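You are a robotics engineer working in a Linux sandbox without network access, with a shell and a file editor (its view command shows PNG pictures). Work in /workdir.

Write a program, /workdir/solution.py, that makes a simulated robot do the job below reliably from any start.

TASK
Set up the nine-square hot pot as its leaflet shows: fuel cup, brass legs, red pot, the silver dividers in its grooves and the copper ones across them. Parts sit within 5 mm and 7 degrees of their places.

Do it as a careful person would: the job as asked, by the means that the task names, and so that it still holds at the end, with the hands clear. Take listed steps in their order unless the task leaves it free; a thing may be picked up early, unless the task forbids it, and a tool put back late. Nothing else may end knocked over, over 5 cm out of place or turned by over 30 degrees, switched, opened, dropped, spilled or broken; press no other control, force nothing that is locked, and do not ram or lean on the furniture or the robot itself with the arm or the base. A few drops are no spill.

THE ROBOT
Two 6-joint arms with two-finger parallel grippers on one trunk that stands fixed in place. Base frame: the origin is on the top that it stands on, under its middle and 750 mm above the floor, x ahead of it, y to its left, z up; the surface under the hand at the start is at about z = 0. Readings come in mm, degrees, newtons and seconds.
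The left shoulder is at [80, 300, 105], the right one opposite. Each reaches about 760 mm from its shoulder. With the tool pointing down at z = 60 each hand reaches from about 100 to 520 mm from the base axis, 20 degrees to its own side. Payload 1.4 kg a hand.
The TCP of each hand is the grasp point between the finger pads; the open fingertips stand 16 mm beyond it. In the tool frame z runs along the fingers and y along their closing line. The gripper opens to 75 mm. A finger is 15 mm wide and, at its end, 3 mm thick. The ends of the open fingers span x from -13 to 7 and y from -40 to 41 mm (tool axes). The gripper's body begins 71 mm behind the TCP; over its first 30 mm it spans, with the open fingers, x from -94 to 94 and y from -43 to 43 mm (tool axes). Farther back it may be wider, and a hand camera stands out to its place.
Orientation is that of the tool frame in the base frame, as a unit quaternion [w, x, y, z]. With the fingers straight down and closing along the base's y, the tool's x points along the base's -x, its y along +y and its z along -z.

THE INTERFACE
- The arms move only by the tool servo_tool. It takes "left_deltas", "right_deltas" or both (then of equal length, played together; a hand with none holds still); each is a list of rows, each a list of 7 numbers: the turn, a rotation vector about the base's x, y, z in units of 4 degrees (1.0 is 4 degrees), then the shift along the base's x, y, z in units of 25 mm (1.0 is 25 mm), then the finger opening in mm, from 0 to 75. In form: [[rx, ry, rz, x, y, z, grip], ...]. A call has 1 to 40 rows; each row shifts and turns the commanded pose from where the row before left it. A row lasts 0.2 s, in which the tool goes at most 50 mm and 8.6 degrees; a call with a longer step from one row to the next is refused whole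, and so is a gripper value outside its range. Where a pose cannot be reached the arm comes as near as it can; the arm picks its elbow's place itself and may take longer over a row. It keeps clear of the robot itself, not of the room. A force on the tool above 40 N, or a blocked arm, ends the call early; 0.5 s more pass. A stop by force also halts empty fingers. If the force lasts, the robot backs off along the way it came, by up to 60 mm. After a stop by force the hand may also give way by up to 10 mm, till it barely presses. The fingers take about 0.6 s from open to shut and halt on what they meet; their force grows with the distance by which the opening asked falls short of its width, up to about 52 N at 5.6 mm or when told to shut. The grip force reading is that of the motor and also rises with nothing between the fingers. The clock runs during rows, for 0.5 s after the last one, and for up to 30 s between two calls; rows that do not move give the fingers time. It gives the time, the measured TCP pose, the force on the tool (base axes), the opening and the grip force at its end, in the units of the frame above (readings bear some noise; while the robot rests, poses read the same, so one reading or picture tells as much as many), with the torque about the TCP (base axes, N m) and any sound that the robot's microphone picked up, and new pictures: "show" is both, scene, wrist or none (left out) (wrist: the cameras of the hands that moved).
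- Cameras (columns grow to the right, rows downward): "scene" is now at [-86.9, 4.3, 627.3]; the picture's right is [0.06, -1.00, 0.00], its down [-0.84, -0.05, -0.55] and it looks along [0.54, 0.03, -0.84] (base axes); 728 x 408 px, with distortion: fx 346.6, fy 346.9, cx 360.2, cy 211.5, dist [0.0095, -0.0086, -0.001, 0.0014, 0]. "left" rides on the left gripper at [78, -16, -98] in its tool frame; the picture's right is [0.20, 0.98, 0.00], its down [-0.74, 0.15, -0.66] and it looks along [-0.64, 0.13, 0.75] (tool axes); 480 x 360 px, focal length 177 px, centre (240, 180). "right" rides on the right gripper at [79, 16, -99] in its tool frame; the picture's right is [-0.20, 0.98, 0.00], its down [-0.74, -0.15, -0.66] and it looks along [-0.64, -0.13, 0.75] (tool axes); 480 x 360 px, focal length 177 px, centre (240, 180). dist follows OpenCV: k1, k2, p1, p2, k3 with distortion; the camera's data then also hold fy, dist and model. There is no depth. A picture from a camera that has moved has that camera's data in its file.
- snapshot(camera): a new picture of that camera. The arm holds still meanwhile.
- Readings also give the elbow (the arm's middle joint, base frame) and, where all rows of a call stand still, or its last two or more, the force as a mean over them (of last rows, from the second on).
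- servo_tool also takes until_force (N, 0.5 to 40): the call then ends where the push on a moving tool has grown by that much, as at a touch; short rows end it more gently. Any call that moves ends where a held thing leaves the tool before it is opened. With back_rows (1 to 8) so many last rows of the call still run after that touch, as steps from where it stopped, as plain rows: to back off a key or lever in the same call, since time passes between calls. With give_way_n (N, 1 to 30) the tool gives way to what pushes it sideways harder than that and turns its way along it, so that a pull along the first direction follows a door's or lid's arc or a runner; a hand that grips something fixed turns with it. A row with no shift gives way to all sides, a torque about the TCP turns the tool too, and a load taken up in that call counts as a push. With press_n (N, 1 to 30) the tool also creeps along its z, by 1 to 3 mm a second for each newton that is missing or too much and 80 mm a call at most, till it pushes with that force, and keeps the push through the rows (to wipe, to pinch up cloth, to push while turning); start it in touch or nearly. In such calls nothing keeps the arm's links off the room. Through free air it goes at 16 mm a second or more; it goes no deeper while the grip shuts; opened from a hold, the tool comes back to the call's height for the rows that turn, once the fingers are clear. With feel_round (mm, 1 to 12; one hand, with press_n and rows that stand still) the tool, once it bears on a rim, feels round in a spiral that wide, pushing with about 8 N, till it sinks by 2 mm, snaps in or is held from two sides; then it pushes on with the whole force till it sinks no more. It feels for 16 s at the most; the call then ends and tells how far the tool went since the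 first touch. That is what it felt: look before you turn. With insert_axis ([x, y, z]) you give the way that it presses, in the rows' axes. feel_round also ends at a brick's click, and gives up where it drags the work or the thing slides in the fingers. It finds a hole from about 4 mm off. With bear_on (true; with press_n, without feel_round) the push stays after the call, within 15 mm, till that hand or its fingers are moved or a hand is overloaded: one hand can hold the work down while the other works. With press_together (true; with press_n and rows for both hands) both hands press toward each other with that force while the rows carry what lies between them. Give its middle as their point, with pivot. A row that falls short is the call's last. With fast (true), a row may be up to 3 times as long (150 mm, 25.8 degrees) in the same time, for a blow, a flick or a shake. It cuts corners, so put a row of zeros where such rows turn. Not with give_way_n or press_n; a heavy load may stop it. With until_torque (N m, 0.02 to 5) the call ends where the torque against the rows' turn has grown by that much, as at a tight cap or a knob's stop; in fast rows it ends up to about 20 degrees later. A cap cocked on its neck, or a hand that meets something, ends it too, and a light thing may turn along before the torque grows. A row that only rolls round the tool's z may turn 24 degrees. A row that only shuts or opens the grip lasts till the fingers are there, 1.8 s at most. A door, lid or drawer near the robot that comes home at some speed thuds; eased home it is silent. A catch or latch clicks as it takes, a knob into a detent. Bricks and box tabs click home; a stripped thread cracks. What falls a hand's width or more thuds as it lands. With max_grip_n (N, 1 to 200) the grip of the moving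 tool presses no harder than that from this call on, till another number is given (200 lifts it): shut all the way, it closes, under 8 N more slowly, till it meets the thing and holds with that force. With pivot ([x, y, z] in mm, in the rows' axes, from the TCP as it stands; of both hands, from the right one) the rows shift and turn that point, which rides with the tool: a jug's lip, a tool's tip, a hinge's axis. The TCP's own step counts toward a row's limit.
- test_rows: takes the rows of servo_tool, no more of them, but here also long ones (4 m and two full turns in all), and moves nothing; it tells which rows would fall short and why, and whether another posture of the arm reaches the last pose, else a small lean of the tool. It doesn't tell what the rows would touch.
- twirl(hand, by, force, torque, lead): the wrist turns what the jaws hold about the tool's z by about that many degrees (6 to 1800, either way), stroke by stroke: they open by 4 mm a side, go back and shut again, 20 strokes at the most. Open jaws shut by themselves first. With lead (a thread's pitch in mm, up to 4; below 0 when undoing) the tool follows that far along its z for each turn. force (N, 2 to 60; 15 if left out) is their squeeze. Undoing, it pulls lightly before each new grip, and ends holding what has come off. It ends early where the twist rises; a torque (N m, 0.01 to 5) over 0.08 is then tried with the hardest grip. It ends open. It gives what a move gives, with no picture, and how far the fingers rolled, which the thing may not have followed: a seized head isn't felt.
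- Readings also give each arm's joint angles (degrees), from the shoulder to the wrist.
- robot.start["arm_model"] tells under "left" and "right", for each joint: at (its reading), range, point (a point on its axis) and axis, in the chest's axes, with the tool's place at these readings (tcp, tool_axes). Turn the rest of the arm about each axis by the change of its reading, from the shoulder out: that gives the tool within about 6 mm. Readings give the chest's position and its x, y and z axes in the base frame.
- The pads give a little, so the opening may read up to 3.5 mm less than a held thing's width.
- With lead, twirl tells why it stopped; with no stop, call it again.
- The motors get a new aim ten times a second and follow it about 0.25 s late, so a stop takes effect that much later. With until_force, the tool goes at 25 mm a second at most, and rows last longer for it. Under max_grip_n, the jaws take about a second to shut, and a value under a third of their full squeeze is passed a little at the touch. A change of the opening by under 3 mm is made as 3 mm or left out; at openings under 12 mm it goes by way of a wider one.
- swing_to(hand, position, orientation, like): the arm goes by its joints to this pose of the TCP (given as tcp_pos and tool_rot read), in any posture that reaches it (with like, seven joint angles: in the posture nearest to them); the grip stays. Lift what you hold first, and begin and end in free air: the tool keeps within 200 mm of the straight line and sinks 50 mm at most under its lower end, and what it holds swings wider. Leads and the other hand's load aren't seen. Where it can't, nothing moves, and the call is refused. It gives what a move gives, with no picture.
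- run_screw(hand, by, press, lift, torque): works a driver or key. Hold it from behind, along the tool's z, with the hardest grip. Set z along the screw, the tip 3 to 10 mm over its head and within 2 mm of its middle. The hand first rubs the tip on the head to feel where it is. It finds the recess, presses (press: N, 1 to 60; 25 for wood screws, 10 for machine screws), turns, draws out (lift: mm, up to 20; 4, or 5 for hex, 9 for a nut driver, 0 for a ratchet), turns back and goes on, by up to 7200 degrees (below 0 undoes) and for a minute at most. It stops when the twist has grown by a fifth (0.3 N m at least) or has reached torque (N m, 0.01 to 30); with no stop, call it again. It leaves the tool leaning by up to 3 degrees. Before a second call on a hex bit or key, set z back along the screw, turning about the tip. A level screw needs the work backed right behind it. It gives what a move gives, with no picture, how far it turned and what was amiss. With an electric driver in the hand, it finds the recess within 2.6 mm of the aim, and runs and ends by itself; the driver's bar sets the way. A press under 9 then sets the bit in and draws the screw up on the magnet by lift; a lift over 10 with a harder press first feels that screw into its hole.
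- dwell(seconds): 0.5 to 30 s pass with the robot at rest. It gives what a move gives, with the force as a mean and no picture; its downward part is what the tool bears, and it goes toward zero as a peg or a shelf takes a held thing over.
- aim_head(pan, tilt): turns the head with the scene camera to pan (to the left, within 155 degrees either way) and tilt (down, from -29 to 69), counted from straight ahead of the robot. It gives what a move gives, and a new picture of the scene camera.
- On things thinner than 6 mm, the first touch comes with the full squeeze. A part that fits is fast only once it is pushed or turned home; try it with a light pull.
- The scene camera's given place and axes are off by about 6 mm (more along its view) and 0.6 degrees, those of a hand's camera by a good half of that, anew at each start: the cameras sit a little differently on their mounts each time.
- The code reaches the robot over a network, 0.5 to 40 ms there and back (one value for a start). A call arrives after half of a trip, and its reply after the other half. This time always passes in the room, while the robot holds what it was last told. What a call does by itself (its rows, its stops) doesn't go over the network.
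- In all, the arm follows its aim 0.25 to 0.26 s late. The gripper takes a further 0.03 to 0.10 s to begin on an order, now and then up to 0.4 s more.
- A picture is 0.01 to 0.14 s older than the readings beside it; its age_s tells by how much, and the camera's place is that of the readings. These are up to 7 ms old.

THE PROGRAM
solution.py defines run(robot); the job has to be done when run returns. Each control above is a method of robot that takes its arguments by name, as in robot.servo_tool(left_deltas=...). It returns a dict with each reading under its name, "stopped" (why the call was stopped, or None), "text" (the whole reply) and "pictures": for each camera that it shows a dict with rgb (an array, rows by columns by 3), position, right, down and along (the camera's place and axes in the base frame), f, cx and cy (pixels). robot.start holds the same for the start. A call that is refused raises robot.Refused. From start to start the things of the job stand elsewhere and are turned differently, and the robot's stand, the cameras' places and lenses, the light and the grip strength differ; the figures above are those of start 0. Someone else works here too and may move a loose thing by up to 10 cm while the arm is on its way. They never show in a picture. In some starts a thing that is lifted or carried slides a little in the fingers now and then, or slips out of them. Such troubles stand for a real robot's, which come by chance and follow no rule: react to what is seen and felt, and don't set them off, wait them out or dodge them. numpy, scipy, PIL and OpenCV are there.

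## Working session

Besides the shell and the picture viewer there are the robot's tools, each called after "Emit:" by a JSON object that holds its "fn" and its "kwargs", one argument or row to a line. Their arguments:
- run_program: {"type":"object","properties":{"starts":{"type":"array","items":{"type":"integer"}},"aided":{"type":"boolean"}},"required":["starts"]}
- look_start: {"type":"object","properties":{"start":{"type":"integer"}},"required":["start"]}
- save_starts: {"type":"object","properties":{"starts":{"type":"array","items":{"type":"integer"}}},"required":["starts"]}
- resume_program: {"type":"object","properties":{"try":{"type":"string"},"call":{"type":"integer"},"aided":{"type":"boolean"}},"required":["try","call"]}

Start 0 reads:
t: 0.0
left_tcp_pos: [398.0, 297.2, 131.6]
left_tool_rot: [0.001, -0.003, 1.0, -0.003]
left_ft_force: [-0.6, -1.2, -0.1]
left_moment: [-0.02, 0.01, 0.03]
left_gripper_width: 75.0
left_finger_force: 0.0
left_joint angles: [0.3, 24.8, 0.0, 72.6, 82.4, 89.7, 0.5]
left_elbow: [191.3, 298.9, 344.9]
right_tcp_pos: [398.8, -297.2, 131.1]
right_tool_rot: [0.003, 0.001, 1.0, 0.003]
right_ft_force: [0.6, -1.3, 0.0]
right_moment: [0.02, -0.03, 0.0]
right_gripper_width: 75.0
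right_finger_force: 0.0
right_joint angles: [0.2, 24.8, 0.0, 72.8, 82.1, 89.7, 0.4]
right_elbow: [190.9, -299.1, 345.0]
chest position: [0.1, -0.1, 105.0]
chest axes: [[1.0, 0.0, 0.0], [0.0, 1.0, 0.0], [0.0, 0.0, 1.0]]
head pan, tilt: [3.4, 57.0]
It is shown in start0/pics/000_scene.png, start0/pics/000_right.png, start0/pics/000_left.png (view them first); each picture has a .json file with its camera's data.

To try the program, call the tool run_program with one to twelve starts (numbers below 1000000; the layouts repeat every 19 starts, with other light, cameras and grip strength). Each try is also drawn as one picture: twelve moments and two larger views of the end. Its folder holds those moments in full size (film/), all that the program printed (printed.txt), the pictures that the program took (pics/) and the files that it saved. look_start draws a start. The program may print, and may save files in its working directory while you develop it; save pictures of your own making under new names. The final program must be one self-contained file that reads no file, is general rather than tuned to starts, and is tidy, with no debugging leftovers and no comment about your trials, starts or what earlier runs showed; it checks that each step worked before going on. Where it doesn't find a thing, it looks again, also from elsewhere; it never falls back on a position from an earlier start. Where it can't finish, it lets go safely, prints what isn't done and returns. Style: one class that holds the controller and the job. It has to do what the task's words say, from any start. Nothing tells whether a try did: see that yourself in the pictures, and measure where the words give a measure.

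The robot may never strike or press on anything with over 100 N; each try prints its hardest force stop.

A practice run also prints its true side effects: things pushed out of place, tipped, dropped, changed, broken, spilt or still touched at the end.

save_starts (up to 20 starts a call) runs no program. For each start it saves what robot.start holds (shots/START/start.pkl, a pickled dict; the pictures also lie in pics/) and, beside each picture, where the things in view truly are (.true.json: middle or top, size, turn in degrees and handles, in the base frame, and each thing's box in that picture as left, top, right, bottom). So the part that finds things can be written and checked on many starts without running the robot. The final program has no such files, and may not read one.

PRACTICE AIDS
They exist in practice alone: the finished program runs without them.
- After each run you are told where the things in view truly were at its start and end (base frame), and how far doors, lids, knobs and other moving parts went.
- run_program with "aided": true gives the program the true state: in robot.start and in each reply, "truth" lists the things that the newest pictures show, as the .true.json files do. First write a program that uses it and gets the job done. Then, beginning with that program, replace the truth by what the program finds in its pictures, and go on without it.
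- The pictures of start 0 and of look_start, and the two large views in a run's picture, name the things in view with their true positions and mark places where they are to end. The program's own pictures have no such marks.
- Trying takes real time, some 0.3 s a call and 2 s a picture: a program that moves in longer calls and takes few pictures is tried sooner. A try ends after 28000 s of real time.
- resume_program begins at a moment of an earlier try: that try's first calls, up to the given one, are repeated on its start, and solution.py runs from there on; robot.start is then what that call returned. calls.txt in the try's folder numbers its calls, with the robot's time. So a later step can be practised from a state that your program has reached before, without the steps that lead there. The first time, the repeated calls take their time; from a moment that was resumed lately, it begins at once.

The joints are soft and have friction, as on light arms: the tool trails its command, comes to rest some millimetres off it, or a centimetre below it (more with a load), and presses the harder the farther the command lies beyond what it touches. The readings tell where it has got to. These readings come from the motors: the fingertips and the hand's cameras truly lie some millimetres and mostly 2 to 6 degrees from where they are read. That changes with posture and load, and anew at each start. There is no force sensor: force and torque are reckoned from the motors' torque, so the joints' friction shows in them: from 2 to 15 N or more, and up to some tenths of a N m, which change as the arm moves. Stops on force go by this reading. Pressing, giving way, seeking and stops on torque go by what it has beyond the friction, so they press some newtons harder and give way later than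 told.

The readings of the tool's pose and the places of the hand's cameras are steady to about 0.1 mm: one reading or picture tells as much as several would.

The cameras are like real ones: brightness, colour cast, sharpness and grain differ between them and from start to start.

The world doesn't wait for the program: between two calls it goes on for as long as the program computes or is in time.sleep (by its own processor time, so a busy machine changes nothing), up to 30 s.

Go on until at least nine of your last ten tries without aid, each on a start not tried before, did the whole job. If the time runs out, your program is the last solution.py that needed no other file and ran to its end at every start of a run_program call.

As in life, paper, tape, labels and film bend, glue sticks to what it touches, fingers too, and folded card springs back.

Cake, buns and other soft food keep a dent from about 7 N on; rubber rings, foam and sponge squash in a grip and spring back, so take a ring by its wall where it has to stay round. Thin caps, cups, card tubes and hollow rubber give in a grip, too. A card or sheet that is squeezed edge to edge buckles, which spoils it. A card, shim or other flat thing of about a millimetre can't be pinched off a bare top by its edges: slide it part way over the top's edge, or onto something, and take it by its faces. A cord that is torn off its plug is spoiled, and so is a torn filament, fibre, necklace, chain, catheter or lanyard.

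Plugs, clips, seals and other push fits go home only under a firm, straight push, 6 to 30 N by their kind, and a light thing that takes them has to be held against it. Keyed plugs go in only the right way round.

```bash
cd /workdir; ls -laR . | head -50; cat start0/pics/*.json; nproc; free -g; python3 -c "import cv2, scipy, numpy; print(cv2.__version__, scipy.__version__, numpy.__version__)"; pip list 2>/dev/null
```

```text
.:
total 16
drwxr-xr-x  4 agent agent 4096 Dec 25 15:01 .
drwxr-xr-x 22 root  root  4096 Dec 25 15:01 ..
drwxr-xr-x  2 agent agent 4096 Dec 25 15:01 pics
drwxr-xr-x  3 agent agent 4096 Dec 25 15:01 start0

./pics:
total 8
drwxr-xr-x 2 agent agent 4096 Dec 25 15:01 .
drwxr-xr-x 4 agent agent 4096 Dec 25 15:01 ..

./start0:
total 12
drwxr-xr-x 3 agent agent 4096 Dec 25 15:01 .
drwxr-xr-x 4 agent agent 4096 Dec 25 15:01 ..
drwxr-xr-x 2 agent agent 4096 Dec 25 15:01 pics

./start0/pics:
total 1004
drwxr-xr-x 2 agent agent   4096 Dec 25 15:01 .
drwxr-xr-x 3 agent agent   4096 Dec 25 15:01 ..
-rw-r--r-- 1 agent agent    196 Jan  1  1970 000_left.json
-rw-r--r-- 1 agent agent 249039 Jan  1  1970 000_left.png
-rw-r--r-- 1 agent agent    197 Jan  1  1970 000_right.json
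-rw-r--r-- 1 agent agent 303103 Jan  1  1970 000_right.png
-rw-r--r-- 1 agent agent    271 Jan  1  1970 000_scene.json
-rw-r--r-- 1 agent agent 452536 Jan  1  1970 000_scene.png
{"position": [320.4, 280.8, 230.6], "right": [-0.2056, 0.9786, -0.0067], "down": [0.7368, 0.1593, 0.6571], "along": [0.6441, 0.1302, -0.7538], "f": 176.6, "cx": 240.0, "cy": 180.0, "age_s": 0.049}{"position": [318.1, -281.0, 229.9], "right": [0.2067, 0.9784, 0.0062], "down": [0.7349, -0.1594, 0.6592], "along": [0.6459, -0.1318, -0.7519], "f": 176.6, "cx": 240.0, "cy": 180.0, "age_s": 0.033}{"position": [-86.9, 4.3, 627.3], "right": [0.0588, -0.9983, 0.0], "down": [-0.8368, -0.0493, -0.5453], "along": [0.5444, 0.0321, -0.8382], "f": 346.6, "cx": 360.2, "cy": 211.5, "fy": 346.9, "dist": [0.0095, -0.0086, -0.001, 0.0014, 0], "model": "radial", "age_s": 0.027}2
               total        used        free      shared  buff/cache   available
Mem:               3           0           3           0           0           3
Swap:              0           0           0
4.12.0 1.16.1 2.3.5
```

View /workdir/start0/pics/000_scene.png

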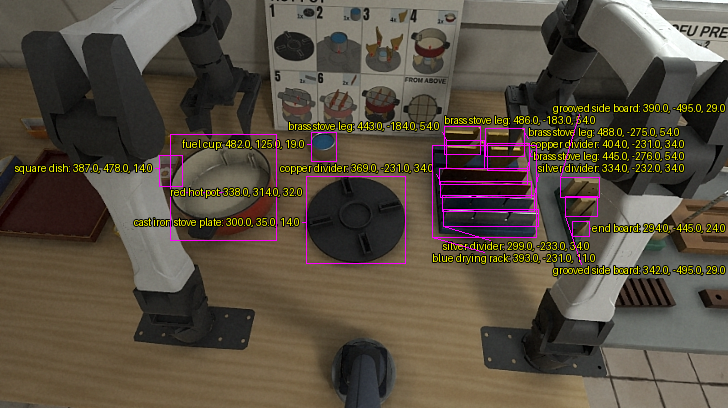

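View /workdir/start0/pics/000_right.png

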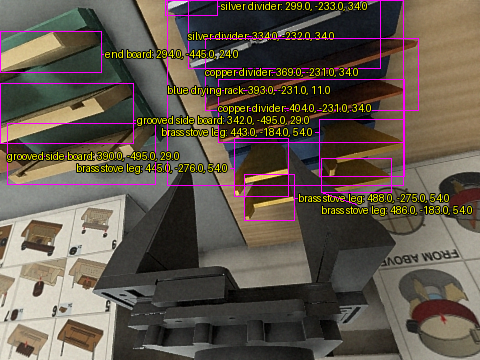

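View /workdir/start0/pics/000_left.png

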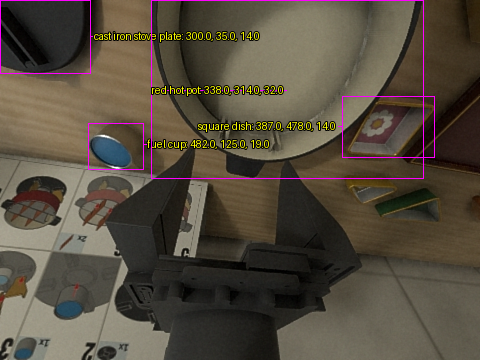

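Emit:
{"fn": "save_starts", "kwargs": {
  "starts": [0,1,2,3,4,5,6,7,8,9,10,11,12,13,14,15,16,17,18]
}}

```text
shots/0: start.pkl, pics/000_scene.true.json, pics/000_right.true.json, pics/000_left.true.json
shots/1: start.pkl, pics/000_scene.true.json, pics/000_right.true.json, pics/000_left.true.json
shots/2: start.pkl, pics/000_scene.true.json, pics/000_right.true.json, pics/000_left.true.json
shots/3: start.pkl, pics/000_scene.true.json, pics/000_right.true.json, pics/000_left.true.json
shots/4: start.pkl, pics/000_scene.true.json, pics/000_right.true.json, pics/000_left.true.json
shots/5: start.pkl, pics/000_scene.true.json, pics/000_right.true.json, pics/000_left.true.json
shots/6: start.pkl, pics/000_scene.true.json, pics/000_right.true.json, pics/000_left.true.json
shots/7: start.pkl, pics/000_scene.true.json, pics/000_right.true.json, pics/000_left.true.json
shots/8: start.pkl, pics/000_scene.true.json, pics/000_right.true.json, pics/000_left.true.json
shots/9: start.pkl, pics/000_scene.true.json, pics/000_right.true.json, pics/000_left.true.json
shots/10: start.pkl, pics/000_scene.true.json, pics/000_right.true.json, pics/000_left.true.json
shots/11: start.pkl, pics/000_scene.true.json, pics/000_right.true.json, pics/000_left.true.json
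shots/12: start.pkl, pics/000_scene.true.json, pics/000_right.true.json, pics/000_left.true.json
shots/13: start.pkl, pics/000_scene.true.json, pics/000_right.true.json, pics/000_left.true.json
shots/14: start.pkl, pics/000_scene.true.json, pics/000_right.true.json, pics/000_left.true.json
shots/15: start.pkl, pics/000_scene.true.json, pics/000_right.true.json, pics/000_left.true.json
shots/16: start.pkl, pics/000_scene.true.json, pics/000_right.true.json, pics/000_left.true.json
shots/17: start.pkl, pics/000_scene.true.json, pics/000_right.true.json, pics/000_left.true.json
shots/18: start.pkl, pics/000_scene.true.json, pics/000_right.true.json, pics/000_left.true.json
```

Emit:
{"fn": "look_start", "kwargs": {
  "start": 1
}}

```text
t: 0.0
left_tcp_pos: [399.4, 297.4, 116.0]
left_tool_rot: [0.004, -0.002, 1.0, -0.003]
left_ft_force: [-0.5, -0.7, -0.2]
left_moment: [-0.03, -0.03, 0.01]
left_gripper_width: 74.9
left_finger_force: 0.1
left_joint angles: [0.2, 24.6, 0.0, 76.6, 78.4, 89.7, 0.4]
left_elbow: [190.0, 298.8, 345.1]
right_tcp_pos: [398.5, -297.9, 131.0]
right_tool_rot: [0.002, 0.004, 1.0, 0.002]
right_ft_force: [-0.7, -0.1, -0.1]
right_moment: [0.01, 0.0, -0.04]
right_gripper_width: 74.9
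right_finger_force: 0.1
right_joint angles: [0.2, 24.8, 0.0, 72.9, 82.1, 89.8, 0.6]
right_elbow: [191.1, -300.0, 345.1]
chest position: [0.1, 0.1, 105.1]
chest axes: [[1.0, 0.0, 0.0], [0.0, 1.0, 0.0], [0.0, 0.0, 1.0]]
head pan, tilt: [11.7, 57.5]
pictures: runs/002_start1/pics/000_scene.png, runs/002_start1/pics/000_right.png, runs/002_start1/pics/000_left.png
```

```bash
cd /workdir; ls -R shots/0 runs; cat shots/0/pics/000_scene.true.json; echo; python3 -c "
import pickle
d=pickle.load(open('shots/0/start.pkl','rb'))
for k,v in d.items():
    if k=='pictures':
        for c,p in v.items(): print(c,{a:(b if a!='rgb' else b.shape) for a,b in p.items()})
    else: print(k,':',v)
"
```

```text
runs:
002_start1

runs/002_start1:
pics

runs/002_start1/pics:
000_left.json
000_left.png
000_right.json
000_right.png
000_scene.json
000_scene.png

shots/0:
pics
start.pkl

shots/0/pics:
000_left.json
000_left.png
000_left.true.json
000_right.json
000_right.png
000_right.true.json
000_scene.json
000_scene.png
000_scene.true.json
{"time_s": 0.0, "things": [{"name": "cast iron stove plate", "centre": [300.0, 35.0, 14.0], "size": [206.0, 206.0, 27.0], "yaw": -116.0, "tilt": 0, "foot_top_z": [0.0, 27.0], "box": [306, 176, 405, 263]}, {"name": "fuel cup", "centre": [482.0, 125.0, 19.0], "size": [56.0, 56.0, 38.0], "yaw": 88.0, "tilt": 0, "foot_top_z": [0.0, 38.0], "box": [311, 132, 336, 161]}, {"name": "brass stove leg", "centre": [445.0, -276.0, 54.0], "size": [70.0, 7.0, 92.0], "yaw": -89.0, "tilt": 0, "foot_top_z": [8.0, 100.0], "box": [487, 143, 529, 170]}, {"name": "brass stove leg", "centre": [443.0, -184.0, 54.0], "size": [70.0, 7.0, 92.0], "yaw": -89.0, "tilt": 0, "foot_top_z": [8.0, 100.0], "box": [446, 140, 484, 168]}, {"name": "brass stove leg", "centre": [488.0, -275.0, 54.0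], "size": [70.0, 7.0, 92.0], "yaw": -89.0, "tilt": 0, "foot_top_z": [8.0, 100.0], "box": [485, 128, 524, 156]}, {"name": "brass stove leg", "centre": [486.0, -183.0, 54.0], "size": [70.0, 7.0, 92.0], "yaw": -89.0, "tilt": 0, "foot_top_z": [8.0, 100.0], "box": [444, 126, 480, 154]}, {"name": "red hot pot", "centre": [338.0, 314.0, 32.0], "size": [264.0, 201.0, 64.0], "yaw": -3.0, "tilt": 0, "foot_top_z": [0.0, 64.0], "box": [170, 134, 276, 240]}, {"name": "silver divider", "centre": [299.0, -233.0, 34.0], "size": [176.0, 3.0, 52.0], "yaw": -89.0, "tilt": 0, "foot_top_z": [8.0, 60.0], "box": [443, 209, 538, 226]}, {"name": "silver divider", "centre": [334.0, -232.0, 34.0], "size": [176.0, 3.0, 52.0], "yaw": -89.0, "tilt": 0, "foot_top_z": [8.0, 60.0], "box": [442, 195, 534, 211]}, {"name": "copper divider", "centre": [369.0, -231.0, 34.0], "size": [176.0, 3.0, 52.0], "yaw": -89.0, "tilt": 0, "foot_top_z": [8.0, 60.0], "box": [440, 181, 531, 197]}, {"name": "copper divider", "centre": [404.0, -231.0, 34.0], "size": [176.0, 3.0, 52.0], "yaw": -89.0, "tilt": 0, "foot_top_z": [8.0, 60.0], "box": [439, 168, 527, 184]}, {"name": "blue drying rack", "centre": [393.0, -231.0, 11.0], "size": [190.0, 228.0, 22.0], "yaw": -89.0, "tilt": 0, "foot_top_z": [0.0, 22.0], "box": [432, 145, 536, 237]}, {"name": "end board", "centre": [294.0, -445.0, 24.0], "size": [67.0, 10.0, 52.0], "yaw": -90.0, "tilt": 0, "foot_top_z": [-2.0, 50.0], "box": [572, 221, 589, 236]}, {"name": "square dish", "centre": [387.0, 478.0, 14.0], "size": [71.0, 71.0, 28.0], "yaw": -84.0, "tilt": 0, "foot_top_z": [0.0, 28.0], "box": [159, 155, 182, 186]}, {"name": "grooved side board", "centre": [390.0, -495.0, 29.0], "size": [170.0, 12.0, 62.0], "yaw": -90.0, "tilt": 0, "foot_top_z": [-2.0, 60.0], "box": [560, 177,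 599, 197]}, {"name": "grooved side board", "centre": [342.0, -495.0, 29.0], "size": [170.0, 12.0, 62.0], "yaw": -90.0, "tilt": 0, "foot_top_z": [-2.0, 60.0], "box": [565, 196, 597, 216]}]}
stopped : None
text : t: 0.0
left_tcp_pos: [398.0, 297.2, 131.6]
left_tool_rot: [0.001, -0.003, 1.0, -0.003]
left_ft_force: [-0.6, -1.2, -0.1]
left_moment: [-0.02, 0.01, 0.03]
left_gripper_width: 75.0
left_finger_force: 0.0
left_joint angles: [0.3, 24.8, 0.0, 72.6, 82.4, 89.7, 0.5]
left_elbow: [191.3, 298.9, 344.9]
right_tcp_pos: [398.8, -297.2, 131.1]
right_tool_rot: [0.003, 0.001, 1.0, 0.003]
right_ft_force: [0.6, -1.3, 0.0]
right_moment: [0.02, -0.03, 0.0]
right_gripper_width: 75.0
right_finger_force: 0.0
right_joint angles: [0.2, 24.8, 0.0, 72.8, 82.1, 89.7, 0.4]
right_elbow: [190.9, -299.1, 345.0]
chest position: [0.1, -0.1, 105.0]
chest axes: [[1.0, 0.0, 0.0], [0.0, 1.0, 0.0], [0.0, 0.0, 1.0]]
head pan, tilt: [3.4, 57.0]
t : 0.0
left_tcp_pos : [398.0, 297.2, 131.6]
left_tool_rot : [0.001, -0.003, 1.0, -0.003]
left_ft_force : [-0.6, -1.2, -0.1]
left_moment : [-0.02, 0.01, 0.03]
left_gripper_width : 75.0
left_finger_force : 0.0
left_joint angles : [0.3, 24.8, 0.0, 72.6, 82.4, 89.7, 0.5]
left_elbow : [191.3, 298.9, 344.9]
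right_tcp_pos : [398.8, -297.2, 131.1]
right_tool_rot : [0.003, 0.001, 1.0, 0.003]
right_ft_force : [0.6, -1.3, 0.0]
right_moment : [0.02, -0.03, 0.0]
right_gripper_width : 75.0
right_finger_force : 0.0
right_joint angles : [0.2, 24.8, 0.0, 72.8, 82.1, 89.7, 0.4]
right_elbow : [190.9, -299.1, 345.0]
chest position : [0.1, -0.1, 105.0]
chest axes : [[1.0, 0.0, 0.0], [0.0, 1.0, 0.0], [0.0, 0.0, 1.0]]
head pan, tilt : [3.4, 57.0]
scene {'position': array([-86.9,   4.3, 627.3]), 'right': array([ 0.0588, -0.9983,  0.    ]), 'down': array([-0.8368, -0.0493, -0.5453]), 'along': array([ 0.5444,  0.0321, -0.8382]), 'f': 346.6, 'cx': 360.2, 'cy': 211.5, 'fy': 346.9, 'dist': array([ 0.0095, -0.0086, -0.001 ,  0.0014,  0.    ]), 'model': 'radial', 'age_s': 0.027, 'rgb': (408, 728, 3)}
right {'position': array([ 318.1, -281. ,  229.9]), 'right': array([0.2067, 0.9784, 0.0062]), 'down': array([ 0.7349, -0.1594,  0.6592]), 'along': array([ 0.6459, -0.1318, -0.7519]), 'f': 176.6, 'cx': 240.0, 'cy': 180.0, 'age_s': 0.033, 'rgb': (360, 480, 3)}
left {'position': array([320.4, 280.8, 230.6]), 'right': array([-0.2056,  0.9786, -0.0067]), 'down': array([0.7368, 0.1593, 0.6571]), 'along': array([ 0.6441,  0.1302, -0.7538]), 'f': 176.6, 'cx': 240.0, 'cy': 180.0, 'age_s': 0.049, 'rgb': (360, 480, 3)}
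arm_model : {'left': {'at': [0.27, 24.84, 0.0, 72.64, 82.41, 89.68, 0.52], 'range': [[-148.0, 173.0], [-88.0, 118.0], [0.0, 0.0], [2.0, 175.0], [-88.0, 88.0], [2.0, 178.0], [-118.0, 118.0]], 'point': [[60.0, 300.0, -40.9], [80.0, 299.9, 0.0], [80.0, 299.9, 0.0], [190.9, 299.4, 239.6], [441.6, 298.2, 267.2], [481.3, 298.0, 193.3], [441.8, 298.0, 157.9]], 'axis': [[0.0, 0.0, -1.0], [0.0047, 1.0, 0.0], [0.0, 0.0, 0.0], [0.0047, 1.0, 0.0], [0.0047, 1.0, 0.0], [1.0, -0.0047, 0.0021], [-0.002, 0.0057, 1.0]], 'slides': [False, False, False, False, False, False, False], 'tcp': [398.1, 297.1, 26.8], 'tool_axes': [[-1.0, -0.0045, -0.002], [-0.0044, 1.0, -0.0057], [0.002, -0.0057, -1.0]]}, 'right': {'at': [0.25, 24.82, 0.0, 72.84, 82.08, 89.66, 0.37], 'range': [[-148.0, 173.0], [-88.0, 118.0], [0.0, 0.0], [2.0, 175.0], [-88.0, 88.0], [2.0, 178.0], [-118.0, 118.0]], 'point': [[60.0, -300.0, -40.9], [80.0, -299.9, 0.0], [80.0, -299.9, 0.0], [190.8, -299.4, 239.7], [441.6, -298.3, 266.4], [481.5, -298.2, 192.6], [442.1, -298.2, 157.1]], 'axis': [[0.0, 0.0, 1.0], [-0.0043, 1.0, 0.0], [0.0, 0.0, 0.0], [-0.0043, 1.0, 0.0], [-0.0043, 1.0, 0.0], [-1.0, -0.0043, -0.0045], [0.0044, 0.006, -1.0]], 'slides': [False, False, False, False, False, False, False], 'tcp': [398.7, -297.3, 26.0], 'tool_axes': [[-1.0, 0.0023, -0.0044], [0.0022, 1.0, 0.006], [0.0044, 0.006, -1.0]]}}
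```

View /workdir/runs/002_start1/pics/000_scene.png

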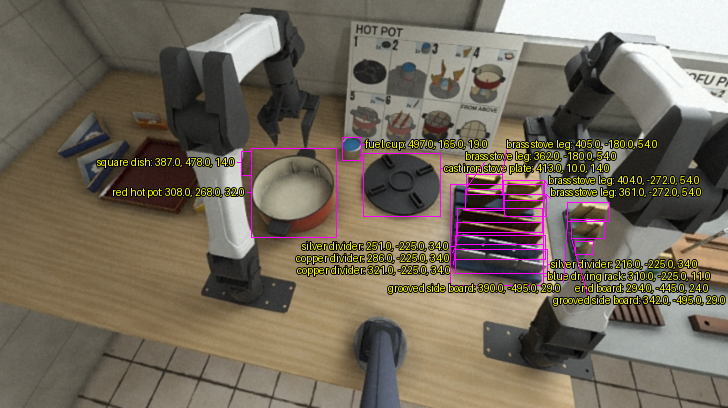

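```bash
cd /workdir; mkdir -p dev; cat > dev/tab.py <<'E'
import json,pickle
for s in range(19):
    d=pickle.load(open(f'shots/{s}/start.pkl','rb'))
    seen={}
    for c in ['scene','left','right']:
        for t in json.load(open(f'shots/{s}/pics/000_{c}.true.json'))['things']:
            seen[(t['name'],tuple(t['centre']))]=t
    p=d['pictures']['scene']
    print('==',s,d['left_tcp_pos'],d['right_tcp_pos'],d['head pan, tilt'],p['position'],p['f'],p['rgb'].shape,d['pictures']['left']['f'],d['pictures']['right']['f'],d['chest position'])
    o=[]
    for (n,c),t in seen.items():
        if any(k in n for k in ['plate','fuel','leg','pot','divider','rack']):
            o.append(f"{n.split()[0][:3]}{n.split()[-1][:3]}({c[0]:.0f},{c[1]:.0f},{c[2]:.0f};{t['yaw']:.0f})")
    print('   ',' '.join(o))
    if s<3: print([ (n,c,t['size']) for (n,c),t in seen.items() if not any(k in n for k in ['plate','fuel','leg','pot','divider','rack'])])
E
python3 dev/tab.py
python3 -c "
from PIL import Image
ims=[Image.open(f'/workdir/shots/{s}/pics/000_scene.png') for s in range(2,8)]
W=Image.new('RGB',(728*2,408*3))
for i,m in enumerate(ims): W.paste(m,((i%2)*728,(i//2)*408))
W.save('dev/a.png')
m=Image.open('/workdir/shots/0/pics/000_scene.png').crop((150,0,570,280)).resize((1470,980),Image.BICUBIC);m.save('dev/b.png')
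"
```

```text
== 0 [398.0, 297.2, 131.6] [398.8, -297.2, 131.1] [3.4, 57.0] [-86.9   4.3 627.3] 346.6 (408, 728, 3) 176.6 176.6 [0.1, -0.1, 105.0]
    caspla(300,35,14;-116) fuecup(482,125,19;88) braleg(445,-276,54;-89) braleg(443,-184,54;-89) braleg(488,-275,54;-89) braleg(486,-183,54;-89) redpot(338,314,32;-3) sildiv(299,-233,34;-89) sildiv(334,-232,34;-89) copdiv(369,-231,34;-89) copdiv(404,-231,34;-89) blurac(393,-231,11;-89)
[('end board', (294.0, -445.0, 24.0), [67.0, 10.0, 52.0]), ('square dish', (387.0, 478.0, 14.0), [71.0, 71.0, 28.0]), ('grooved side board', (390.0, -495.0, 29.0), [170.0, 12.0, 62.0]), ('grooved side board', (342.0, -495.0, 29.0), [170.0, 12.0, 62.0])]
== 1 [399.4, 297.4, 116.0] [398.5, -297.9, 131.0] [11.7, 57.5] [-88.9  14.7 626.6] 293.4 (408, 728, 3) 176.6 176.6 [0.1, 0.1, 105.1]
    caspla(413,10,14;-7) fuecup(497,165,19;90) braleg(361,-272,54;-90) braleg(362,-180,54;-90) braleg(404,-272,54;-90) braleg(405,-180,54;-90) redpot(308,268,32;1) sildiv(216,-225,34;-90) sildiv(251,-225,34;-90) copdiv(286,-225,34;-90) copdiv(321,-225,34;-90) blurac(310,-225,11;-90)
[('end board', (294.0, -445.0, 24.0), [67.0, 10.0, 52.0]), ('square dish', (387.0, 478.0, 14.0), [71.0, 71.0, 28.0]), ('grooved side board', (390.0, -495.0, 29.0), [170.0, 12.0, 62.0]), ('grooved side board', (342.0, -495.0, 29.0), [170.0, 12.0, 62.0])]
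== 2 [398.1, 297.1, 132.3] [399.6, -297.9, 131.1] [-9.6, 49.0] [-79.4 -13.7 638.1] 265.5 (408, 728, 3) 176.6 176.6 [0.1, 0.1, 104.9]
    caspla(236,2,14;-179) fuecup(464,25,19;-43) braleg(462,-273,54;-86) braleg(455,-181,54;-86) braleg(505,-269,54;-86) braleg(498,-178,54;-86) redpot(265,236,32;1) sildiv(314,-238,34;-86) sildiv(349,-235,34;-86) copdiv(384,-232,34;-86) copdiv(418,-230,34;-86) blurac(407,-230,11;-86)
[('end board', (294.0, -445.0, 24.0), [67.0, 10.0, 52.0]), ('square dish', (387.0, 478.0, 14.0), [71.0, 71.0, 28.0]), ('grooved side board', (390.0, -495.0, 29.0), [170.0, 12.0, 62.0]), ('grooved side board', (342.0, -495.0, 29.0), [170.0, 12.0, 62.0])]
== 3 [397.1, 297.0, 133.3] [396.9, -297.5, 131.3] [-1.0, 57.0] [-86.8  -1.3 627.2] 299.4 (408, 728, 3) 176.6 176.6 [-0.1, 0.1, 105.1]
    caspla(213,-10,14;-32) fuecup(432,23,19;83) braleg(377,-314,54;-88) braleg(374,-222,54;-88) braleg(420,-313,54;-88) braleg(417,-221,54;-88) redpot(331,266,32;2) sildiv(231,-272,34;-88) sildiv(266,-271,34;-88) copdiv(301,-270,34;-88) copdiv(336,-269,34;-88) blurac(325,-269,11;-88)
== 4 [399.2, 297.4, 122.5] [397.1, -297.5, 132.0] [-3.2, 50.4] [-79.8  -4.4 636.1] 266.4 (408, 728, 3) 176.6 176.6 [-0.0, -0.1, 105.0]
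    caspla(261,30,14;173) fuecup(448,83,19;91) braleg(395,-257,54;-93) braleg(400,-165,54;-93) braleg(438,-259,54;-93) braleg(443,-167,54;-93) redpot(258,268,32;-180) sildiv(252,-203,34;-93) sildiv(287,-205,34;-93) copdiv(322,-207,34;-93) copdiv(357,-209,34;-93) blurac(346,-208,11;-93)
== 5 [399.8, 297.1, 116.1] [398.5, -297.5, 130.7] [3.7, 58.1] [-88.3   4.6 625.8] 343.6 (408, 728, 3) 176.6 176.6 [0.0, 0.1, 105.1]
    caspla(329,70,14;-88) fuecup(484,108,19;103) braleg(407,-214,54;-74) braleg(382,-126,54;-74) braleg(448,-202,54;-74) braleg(423,-114,54;-74) redpot(323,310,32;5) sildiv(255,-210,34;-74) sildiv(289,-200,34;-74) copdiv(322,-190,34;-74) copdiv(356,-181,34;-74) blurac(345,-184,11;-74)
== 6 [397.0, 297.2, 132.6] [398.4, -297.3, 131.2] [8.9, 57.5] [-88.3  11.2 626.7] 290.8 (408, 728, 3) 176.6 176.6 [0.1, 0.1, 104.8]
    caspla(326,56,14;8) fuecup(489,152,19;88) braleg(325,-233,54;-74) braleg(299,-145,54;-74) braleg(366,-221,54;-74) braleg(341,-133,54;-74) redpot(383,303,32;0) sildiv(172,-228,34;-74) sildiv(206,-219,34;-74) copdiv(240,-209,34;-74) copdiv(273,-199,34;-74) blurac(263,-203,11;-74)
== 7 [399.2, 297.4, 117.4] [157.9, -538.7, 131.4] [-11.6, 57.8] [-89.2 -14.6 626.2] 306.3 (408, 728, 3) 176.6 176.6 [-0.0, -0.3, 105.0]
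    caspla(298,-123,14;-98) fuecup(483,-97,19;77) braleg(335,-420,54;-86) braleg(329,-328,54;-86) braleg(378,-417,54;-86) braleg(372,-325,54;-86) redpot(302,127,32;6) sildiv(187,-383,34;-86) sildiv(222,-380,34;-86) copdiv(257,-378,34;-86) copdiv(292,-376,34;-86)
== 8 [399.7, 297.7, 109.6] [397.3, -297.6, 131.5] [14.6, 58.8] [-91.3  18.  624.9] 311.0 (408, 728, 3) 176.6 176.6 [-0.0, -0.0, 105.0]
    caspla(249,38,14;173) fuecup(444,32,19;-14) braleg(351,-250,54;-79) braleg(334,-160,54;-79) braleg(393,-242,54;-79) braleg(376,-152,54;-79) redpot(386,284,32;-2) sildiv(200,-232,34;-79) sildiv(235,-226,34;-79) copdiv(269,-219,34;-79) copdiv(303,-213,34;-79) blurac(292,-215,11;-79)
== 9 [398.8, 297.5, 131.8] [398.5, -298.0, 131.2] [-16.9, 55.1] [-87.9 -21.9 629.7] 318.0 (408, 728, 3) 176.6 176.6 [-0.2, -0.0, 105.0]
    caspla(237,-61,14;-107) fuecup(432,5,19;3) braleg(417,-359,54;-84) braleg(408,-268,54;-84) braleg(460,-355,54;-84) braleg(451,-264,54;-84) redpot(346,195,32;-1) sildiv(268,-328,34;-84) sildiv(303,-324,34;-84) copdiv(338,-321,34;-84) copdiv(373,-317,34;-84) blurac(362,-318,11;-84)
== 10 [396.6, 297.5, 131.8] [398.9, -297.4, 131.2] [16.7, 67.5] [-102.8   17.2  614.9] 262.5 (408, 728, 3) 176.6 176.6 [0.1, -0.1, 105.0]
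    caspla(268,62,14;-88) fuecup(427,123,19;-75) braleg(337,-225,54;-98) braleg(349,-134,54;-98) braleg(380,-231,54;-98) braleg(392,-140,54;-98) redpot(276,317,32;-1) sildiv(199,-160,34;-98) sildiv(234,-165,34;-98) copdiv(269,-170,34;-98) copdiv(303,-174,34;-98) blurac(293,-173,11;-98) grerac(292,-495,1;-90)
== 11 [399.2, 296.9, 126.4] [399.2, -297.5, 130.9] [11.7, 57.4] [-88.8  14.7 626.7] 310.9 (408, 728, 3) 176.6 176.6 [-0.0, 0.2, 105.0]
    caspla(262,53,14;167) fuecup(449,152,19;-104) braleg(433,-260,54;-93) braleg(437,-169,54;-93) braleg(476,-263,54;-93) braleg(480,-171,54;-93) redpot(327,309,32;-3) sildiv(290,-207,34;-93) sildiv(325,-209,34;-93) copdiv(360,-210,34;-93) copdiv(395,-212,34;-93) blurac(384,-212,11;-93)
== 12 [398.7, 297.7, 129.6] [399.1, -297.5, 131.1] [-7.4, 66.5] [-99.4  -7.8 616.1] 272.8 (408, 728, 3) 176.6 176.6 [-0.2, -0.0, 105.1]
    caspla(316,29,14;-107) fuecup(492,123,19;88) braleg(405,-268,54;-82) braleg(392,-177,54;-82) braleg(447,-262,54;-82) braleg(435,-171,54;-82) redpot(271,300,32;-5) sildiv(255,-242,34;-82) sildiv(290,-238,34;-82) copdiv(324,-233,34;-82) copdiv(359,-228,34;-82) blurac(348,-229,11;-82)
== 13 [399.4, 297.2, 119.4] [397.1, -298.0, 131.7] [9.2, 56.1] [-86.7  11.9 628.4] 279.2 (408, 728, 3) 176.6 176.6 [-0.1, -0.1, 105.2]
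    caspla(339,-68,14;-89) fuecup(497,65,19;90) braleg(366,-367,54;-99) braleg(381,-276,54;-99) braleg(408,-374,54;-99) braleg(423,-283,54;-99) redpot(373,208,32;-5) sildiv(230,-297,34;-99) sildiv(265,-303,34;-99) copdiv(299,-309,34;-99) copdiv(334,-315,34;-99) blurac(323,-313,11;-99)
== 14 [398.4, 297.2, 131.7] [398.5, -297.5, 130.9] [10.7, 55.1] [-86.   14.1 629.7] 340.5 (408, 728, 3) 176.6 176.6 [0.0, -0.0, 105.2]
    caspla(226,35,14;-160) fuecup(472,119,19;60) braleg(348,-284,54;-99) braleg(362,-193,54;-99) braleg(390,-290,54;-99) braleg(405,-200,54;-99) redpot(344,296,32;1) sildiv(212,-215,34;-99) sildiv(246,-221,34;-99) copdiv(281,-226,34;-99) copdiv(316,-232,34;-99) blurac(305,-230,11;-99)
== 15 [397.1, 297.4, 132.2] [398.5, -297.6, 131.0] [-4.1, 50.4] [-79.8  -5.8 636. ] 281.6 (408, 728, 3) 176.6 176.6 [-0.1, -0.0, 105.1]
    caspla(298,-29,14;-103) fuecup(483,30,19;163) braleg(426,-341,54;-90) braleg(426,-249,54;-90) braleg(469,-341,54;-90) braleg(469,-249,54;-90) redpot(330,259,32;-5) sildiv(281,-295,34;-90) sildiv(316,-295,34;-90) copdiv(351,-295,34;-90) copdiv(386,-295,34;-90) blurac(375,-295,11;-90)
== 16 [397.8, 297.7, 131.8] [398.2, -297.4, 131.0] [7.7, 57.1] [-87.5   9.8 627.1] 324.5 (408, 728, 3) 176.6 176.6 [0.2, 0.1, 105.1]
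    caspla(256,40,14;173) fuecup(495,188,19;92) braleg(363,-288,54;-93) braleg(367,-196,54;-93) braleg(406,-290,54;-93) braleg(410,-198,54;-93) redpot(307,310,32;-5) sildiv(220,-234,34;-93) sildiv(255,-236,34;-93) copdiv(290,-237,34;-93) copdiv(325,-239,34;-93) blurac(314,-239,11;-93)
== 17 [398.8, 297.3, 131.7] [397.9, -297.5, 130.9] [0.2, 61.4] [-9.210e+01  1.000e-01  6.218e+02] 289.6 (408, 728, 3) 176.6 176.6 [0.1, -0.1, 105.0]
    caspla(239,41,14;73) fuecup(439,116,19;-77) braleg(346,-284,54;-91) braleg(349,-192,54;-91) braleg(389,-285,54;-91) braleg(392,-193,54;-91) redpot(320,291,32;-2) sildiv(203,-234,34;-91) sildiv(238,-235,34;-91) copdiv(273,-236,34;-91) copdiv(308,-236,34;-91) blurac(297,-236,11;-91)
== 18 [396.7, 297.3, 132.9] [399.0, -297.1, 131.0] [8.9, 57.3] [-88.   11.2 626.9] 283.8 (408, 728, 3) 176.6 176.6 [0.0, 0.0, 105.1]
    caspla(280,31,14;158) fuecup(481,87,19;73) braleg(431,-271,54;-82) braleg(419,-179,54;-82) braleg(473,-265,54;-82) braleg(461,-174,54;-82) redpot(339,317,32;2) sildiv(281,-244,34;-82) sildiv(316,-239,34;-82) copdiv(350,-235,34;-82) copdiv(385,-230,34;-82) blurac(374,-232,11;-82)
```

View /workdir/dev/a.png

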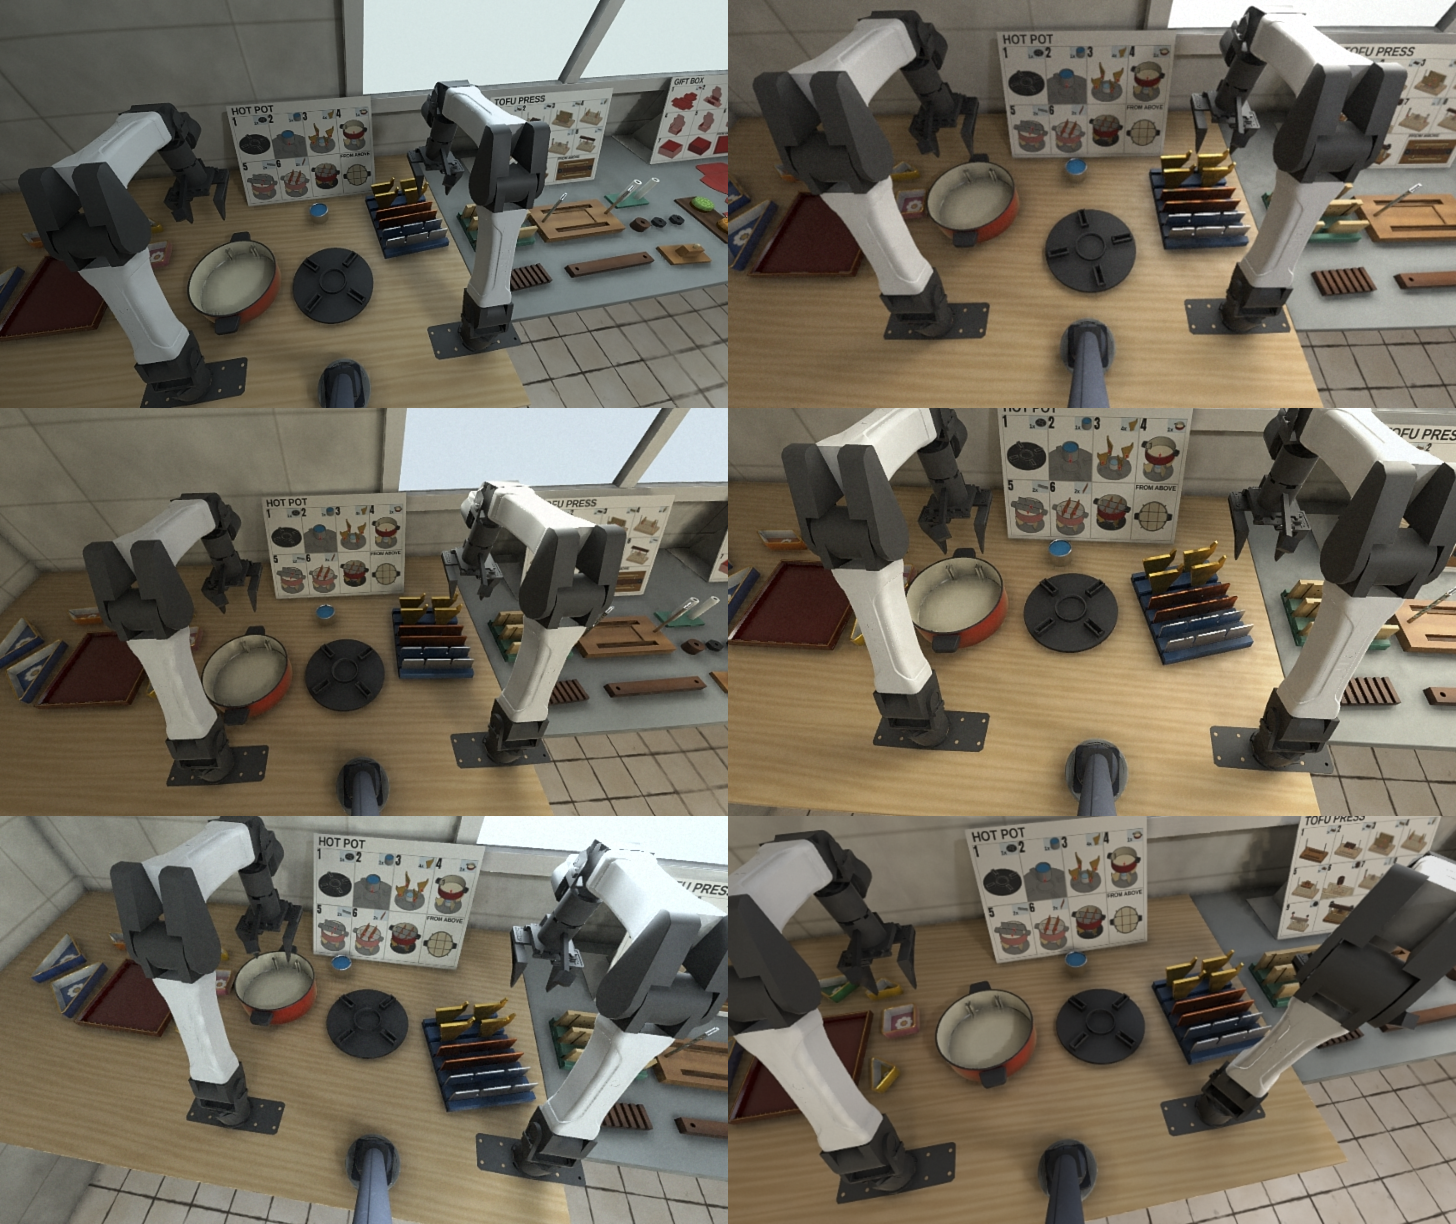

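View /workdir/dev/b.png

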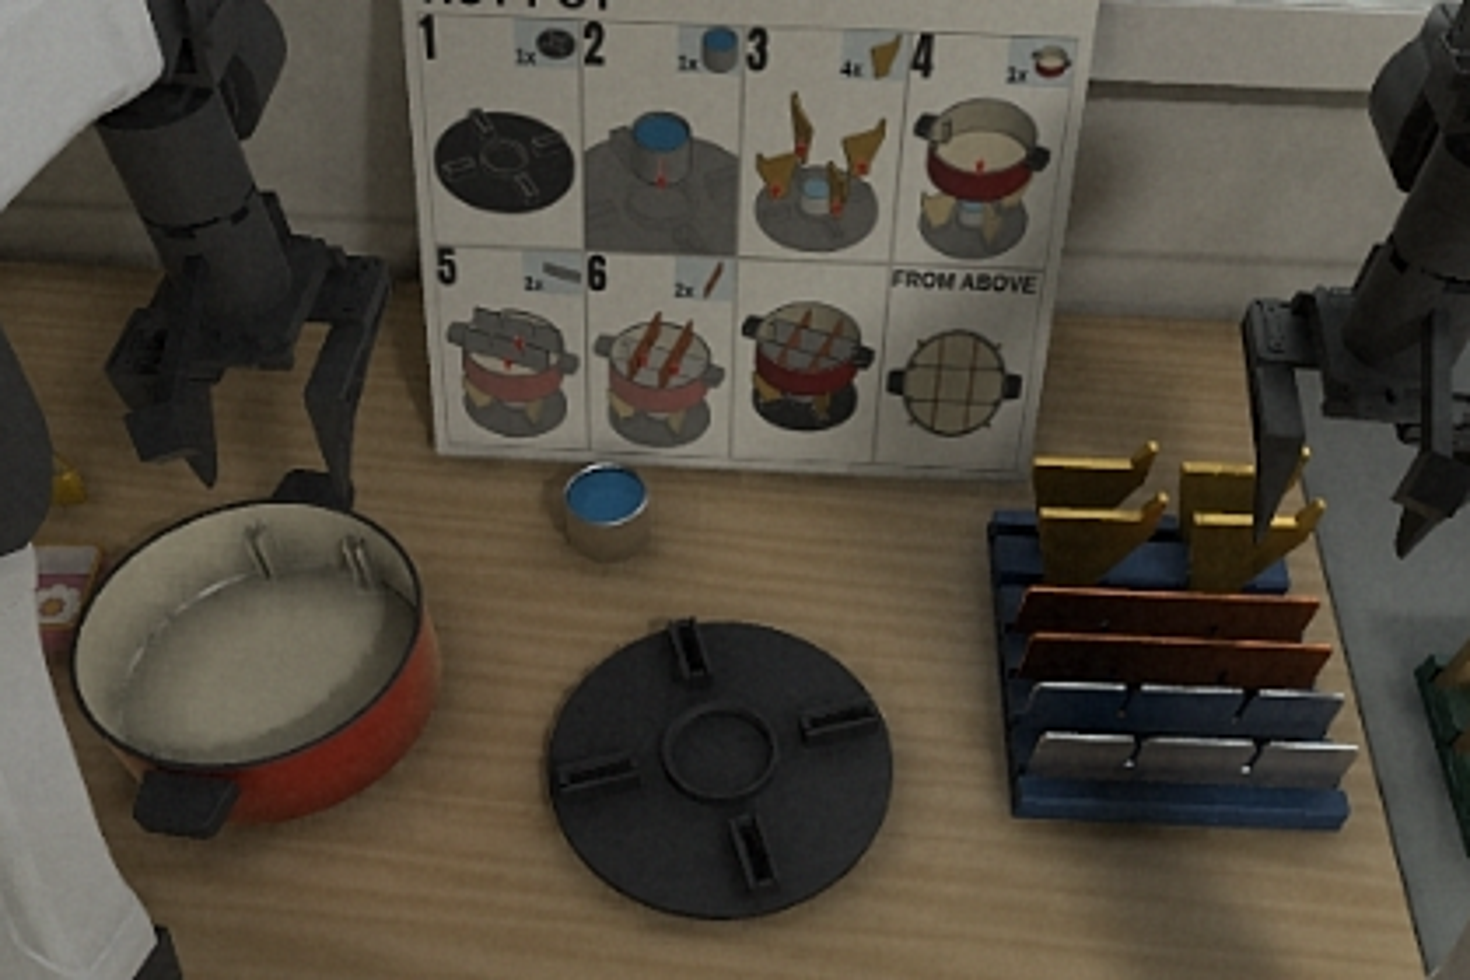

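```bash
cd /workdir; cat > solution.py <<'E'
import numpy as np, pickle, time
from scipy.spatial.transform import Rotation as Rot
def Rq(q): return Rot.from_quat([q[1],q[2],q[3],q[0]]).as_matrix()
DOWN=np.diag([-1.,1,-1])
def Rz(a): return Rot.from_euler('z',a,degrees=True).as_matrix()
def Ry(a): return Rot.from_euler('y',a,degrees=True).as_matrix()
def run(robot):
    last=robot.start
    log=[]
    cmd={h:[np.array(last[h+'_tcp_pos']),Rq(last[h+'_tool_rot'])] for h in('left','right')}
    def move(h,p,R,g=75,show=None):
        nonlocal last
        p=np.array(p,float)
        p0,R0=cmd[h]
        rv=Rot.from_matrix(R@R0.T).as_rotvec(degrees=True)
        n=int(max(1,np.ceil(np.linalg.norm(p-p0)/30),np.ceil(np.linalg.norm(rv)/7)))
        rows=[list(rv/n/4)+list((p-p0)/n/25)+[g]]*n+[[0]*6+[g]]*2
        last=robot.servo_tool(**{h+'_deltas':rows})
        cmd[h]=[p,R]
        e=Rot.from_matrix(Rq(last[h+'_tool_rot'])@R.T).as_rotvec(degrees=True)
        print(h,p,'err',np.round(np.array(last[h+'_tcp_pos'])-p,1),np.round(e,1),last[h+'_ft_force'],last[h+'_joint angles'],last['stopped'],last['t'])
    def snap(c):
        r=robot.snapshot(camera=c); log.append((c,r))
        return r
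    T={}
    for t in robot.start['truth']: T.setdefault(t['name'],[]).append(t)
    pl=np.array(T['cast iron stove plate'][0]['centre']); pot=np.array(T['red hot pot'][0]['centre']); rk=np.array(T['blue drying rack'][0]['centre'])
    for i in range(3): move('left',cmd['left'][0],cmd['left'][1])
    print(last['text'])
    move('left',[pot[0],pot[1],200],DOWN); r=snap('left'); print(r['text']); print(r.keys())
    move('left',[pot[0]+50,pot[1],130],Ry(25)@DOWN); snap('left')
    move('left',[pot[0]+60,pot[1],85],DOWN); snap('left')
    move('left',[pot[0]+20,pot[1],100],Rz(-60)@DOWN); snap('left')
    move('left',[pot[0],pot[1]-20,100],Rz(-90)@DOWN); snap('left')
    move('left',[pl[0],pl[1]+30,170],Rz(-45)@DOWN); snap('left')
    move('left',[pl[0],pl[1],80],Rz(-45)@DOWN); snap('left')
    move('left',[pl[0]+40,pl[1],50],Rz(0)@DOWN); snap('left')
    move('left',[pl[0]+20,pl[1]-30,55],Rz(-70)@DOWN); snap('left')
    move('left',[420,110,120],Ry(-30)@DOWN); snap('left')
    move('left',[440,120,70],DOWN); snap('left')
    move('left',[400,120,200],DOWN)
    move('left',[300,330,220],DOWN)
    move('right',[rk[0],rk[1],200],DOWN); snap('right')
    move('right',[rk[0]-80,rk[1],110],DOWN); snap('right')
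    move('right',[rk[0]-160,rk[1],70],Ry(-20)@DOWN); snap('right')
    move('right',[rk[0]-80,rk[1],150],DOWN)
    move('right',[rk[0]+20,rk[1],130],Ry(-10)@DOWN); snap('right')
    move('right',[rk[0]+30,rk[1],170],Rz(90)@DOWN); snap('right')
    move('right',[rk[0]-60,rk[1],110],Rz(90)@DOWN); snap('right')
    move('right',[rk[0]+50,rk[1]+45,140],Rz(90)@DOWN); snap('right')
    move('right',[rk[0]+50,rk[1],170],Rz(0)@DOWN)
    move('right',[rk[0]+50,rk[1]-45,140],Rz(-90)@DOWN); snap('right')
    move('right',[rk[0],rk[1],170],Rz(0)@DOWN,g=0); snap('right')
    move('right',[pl[0],pl[1],120],Rz(45)@DOWN,g=7); snap('right'); snap('scene')
    pickle.dump(log,open('log.pkl','wb'))
E
```

```text
(no output)
```

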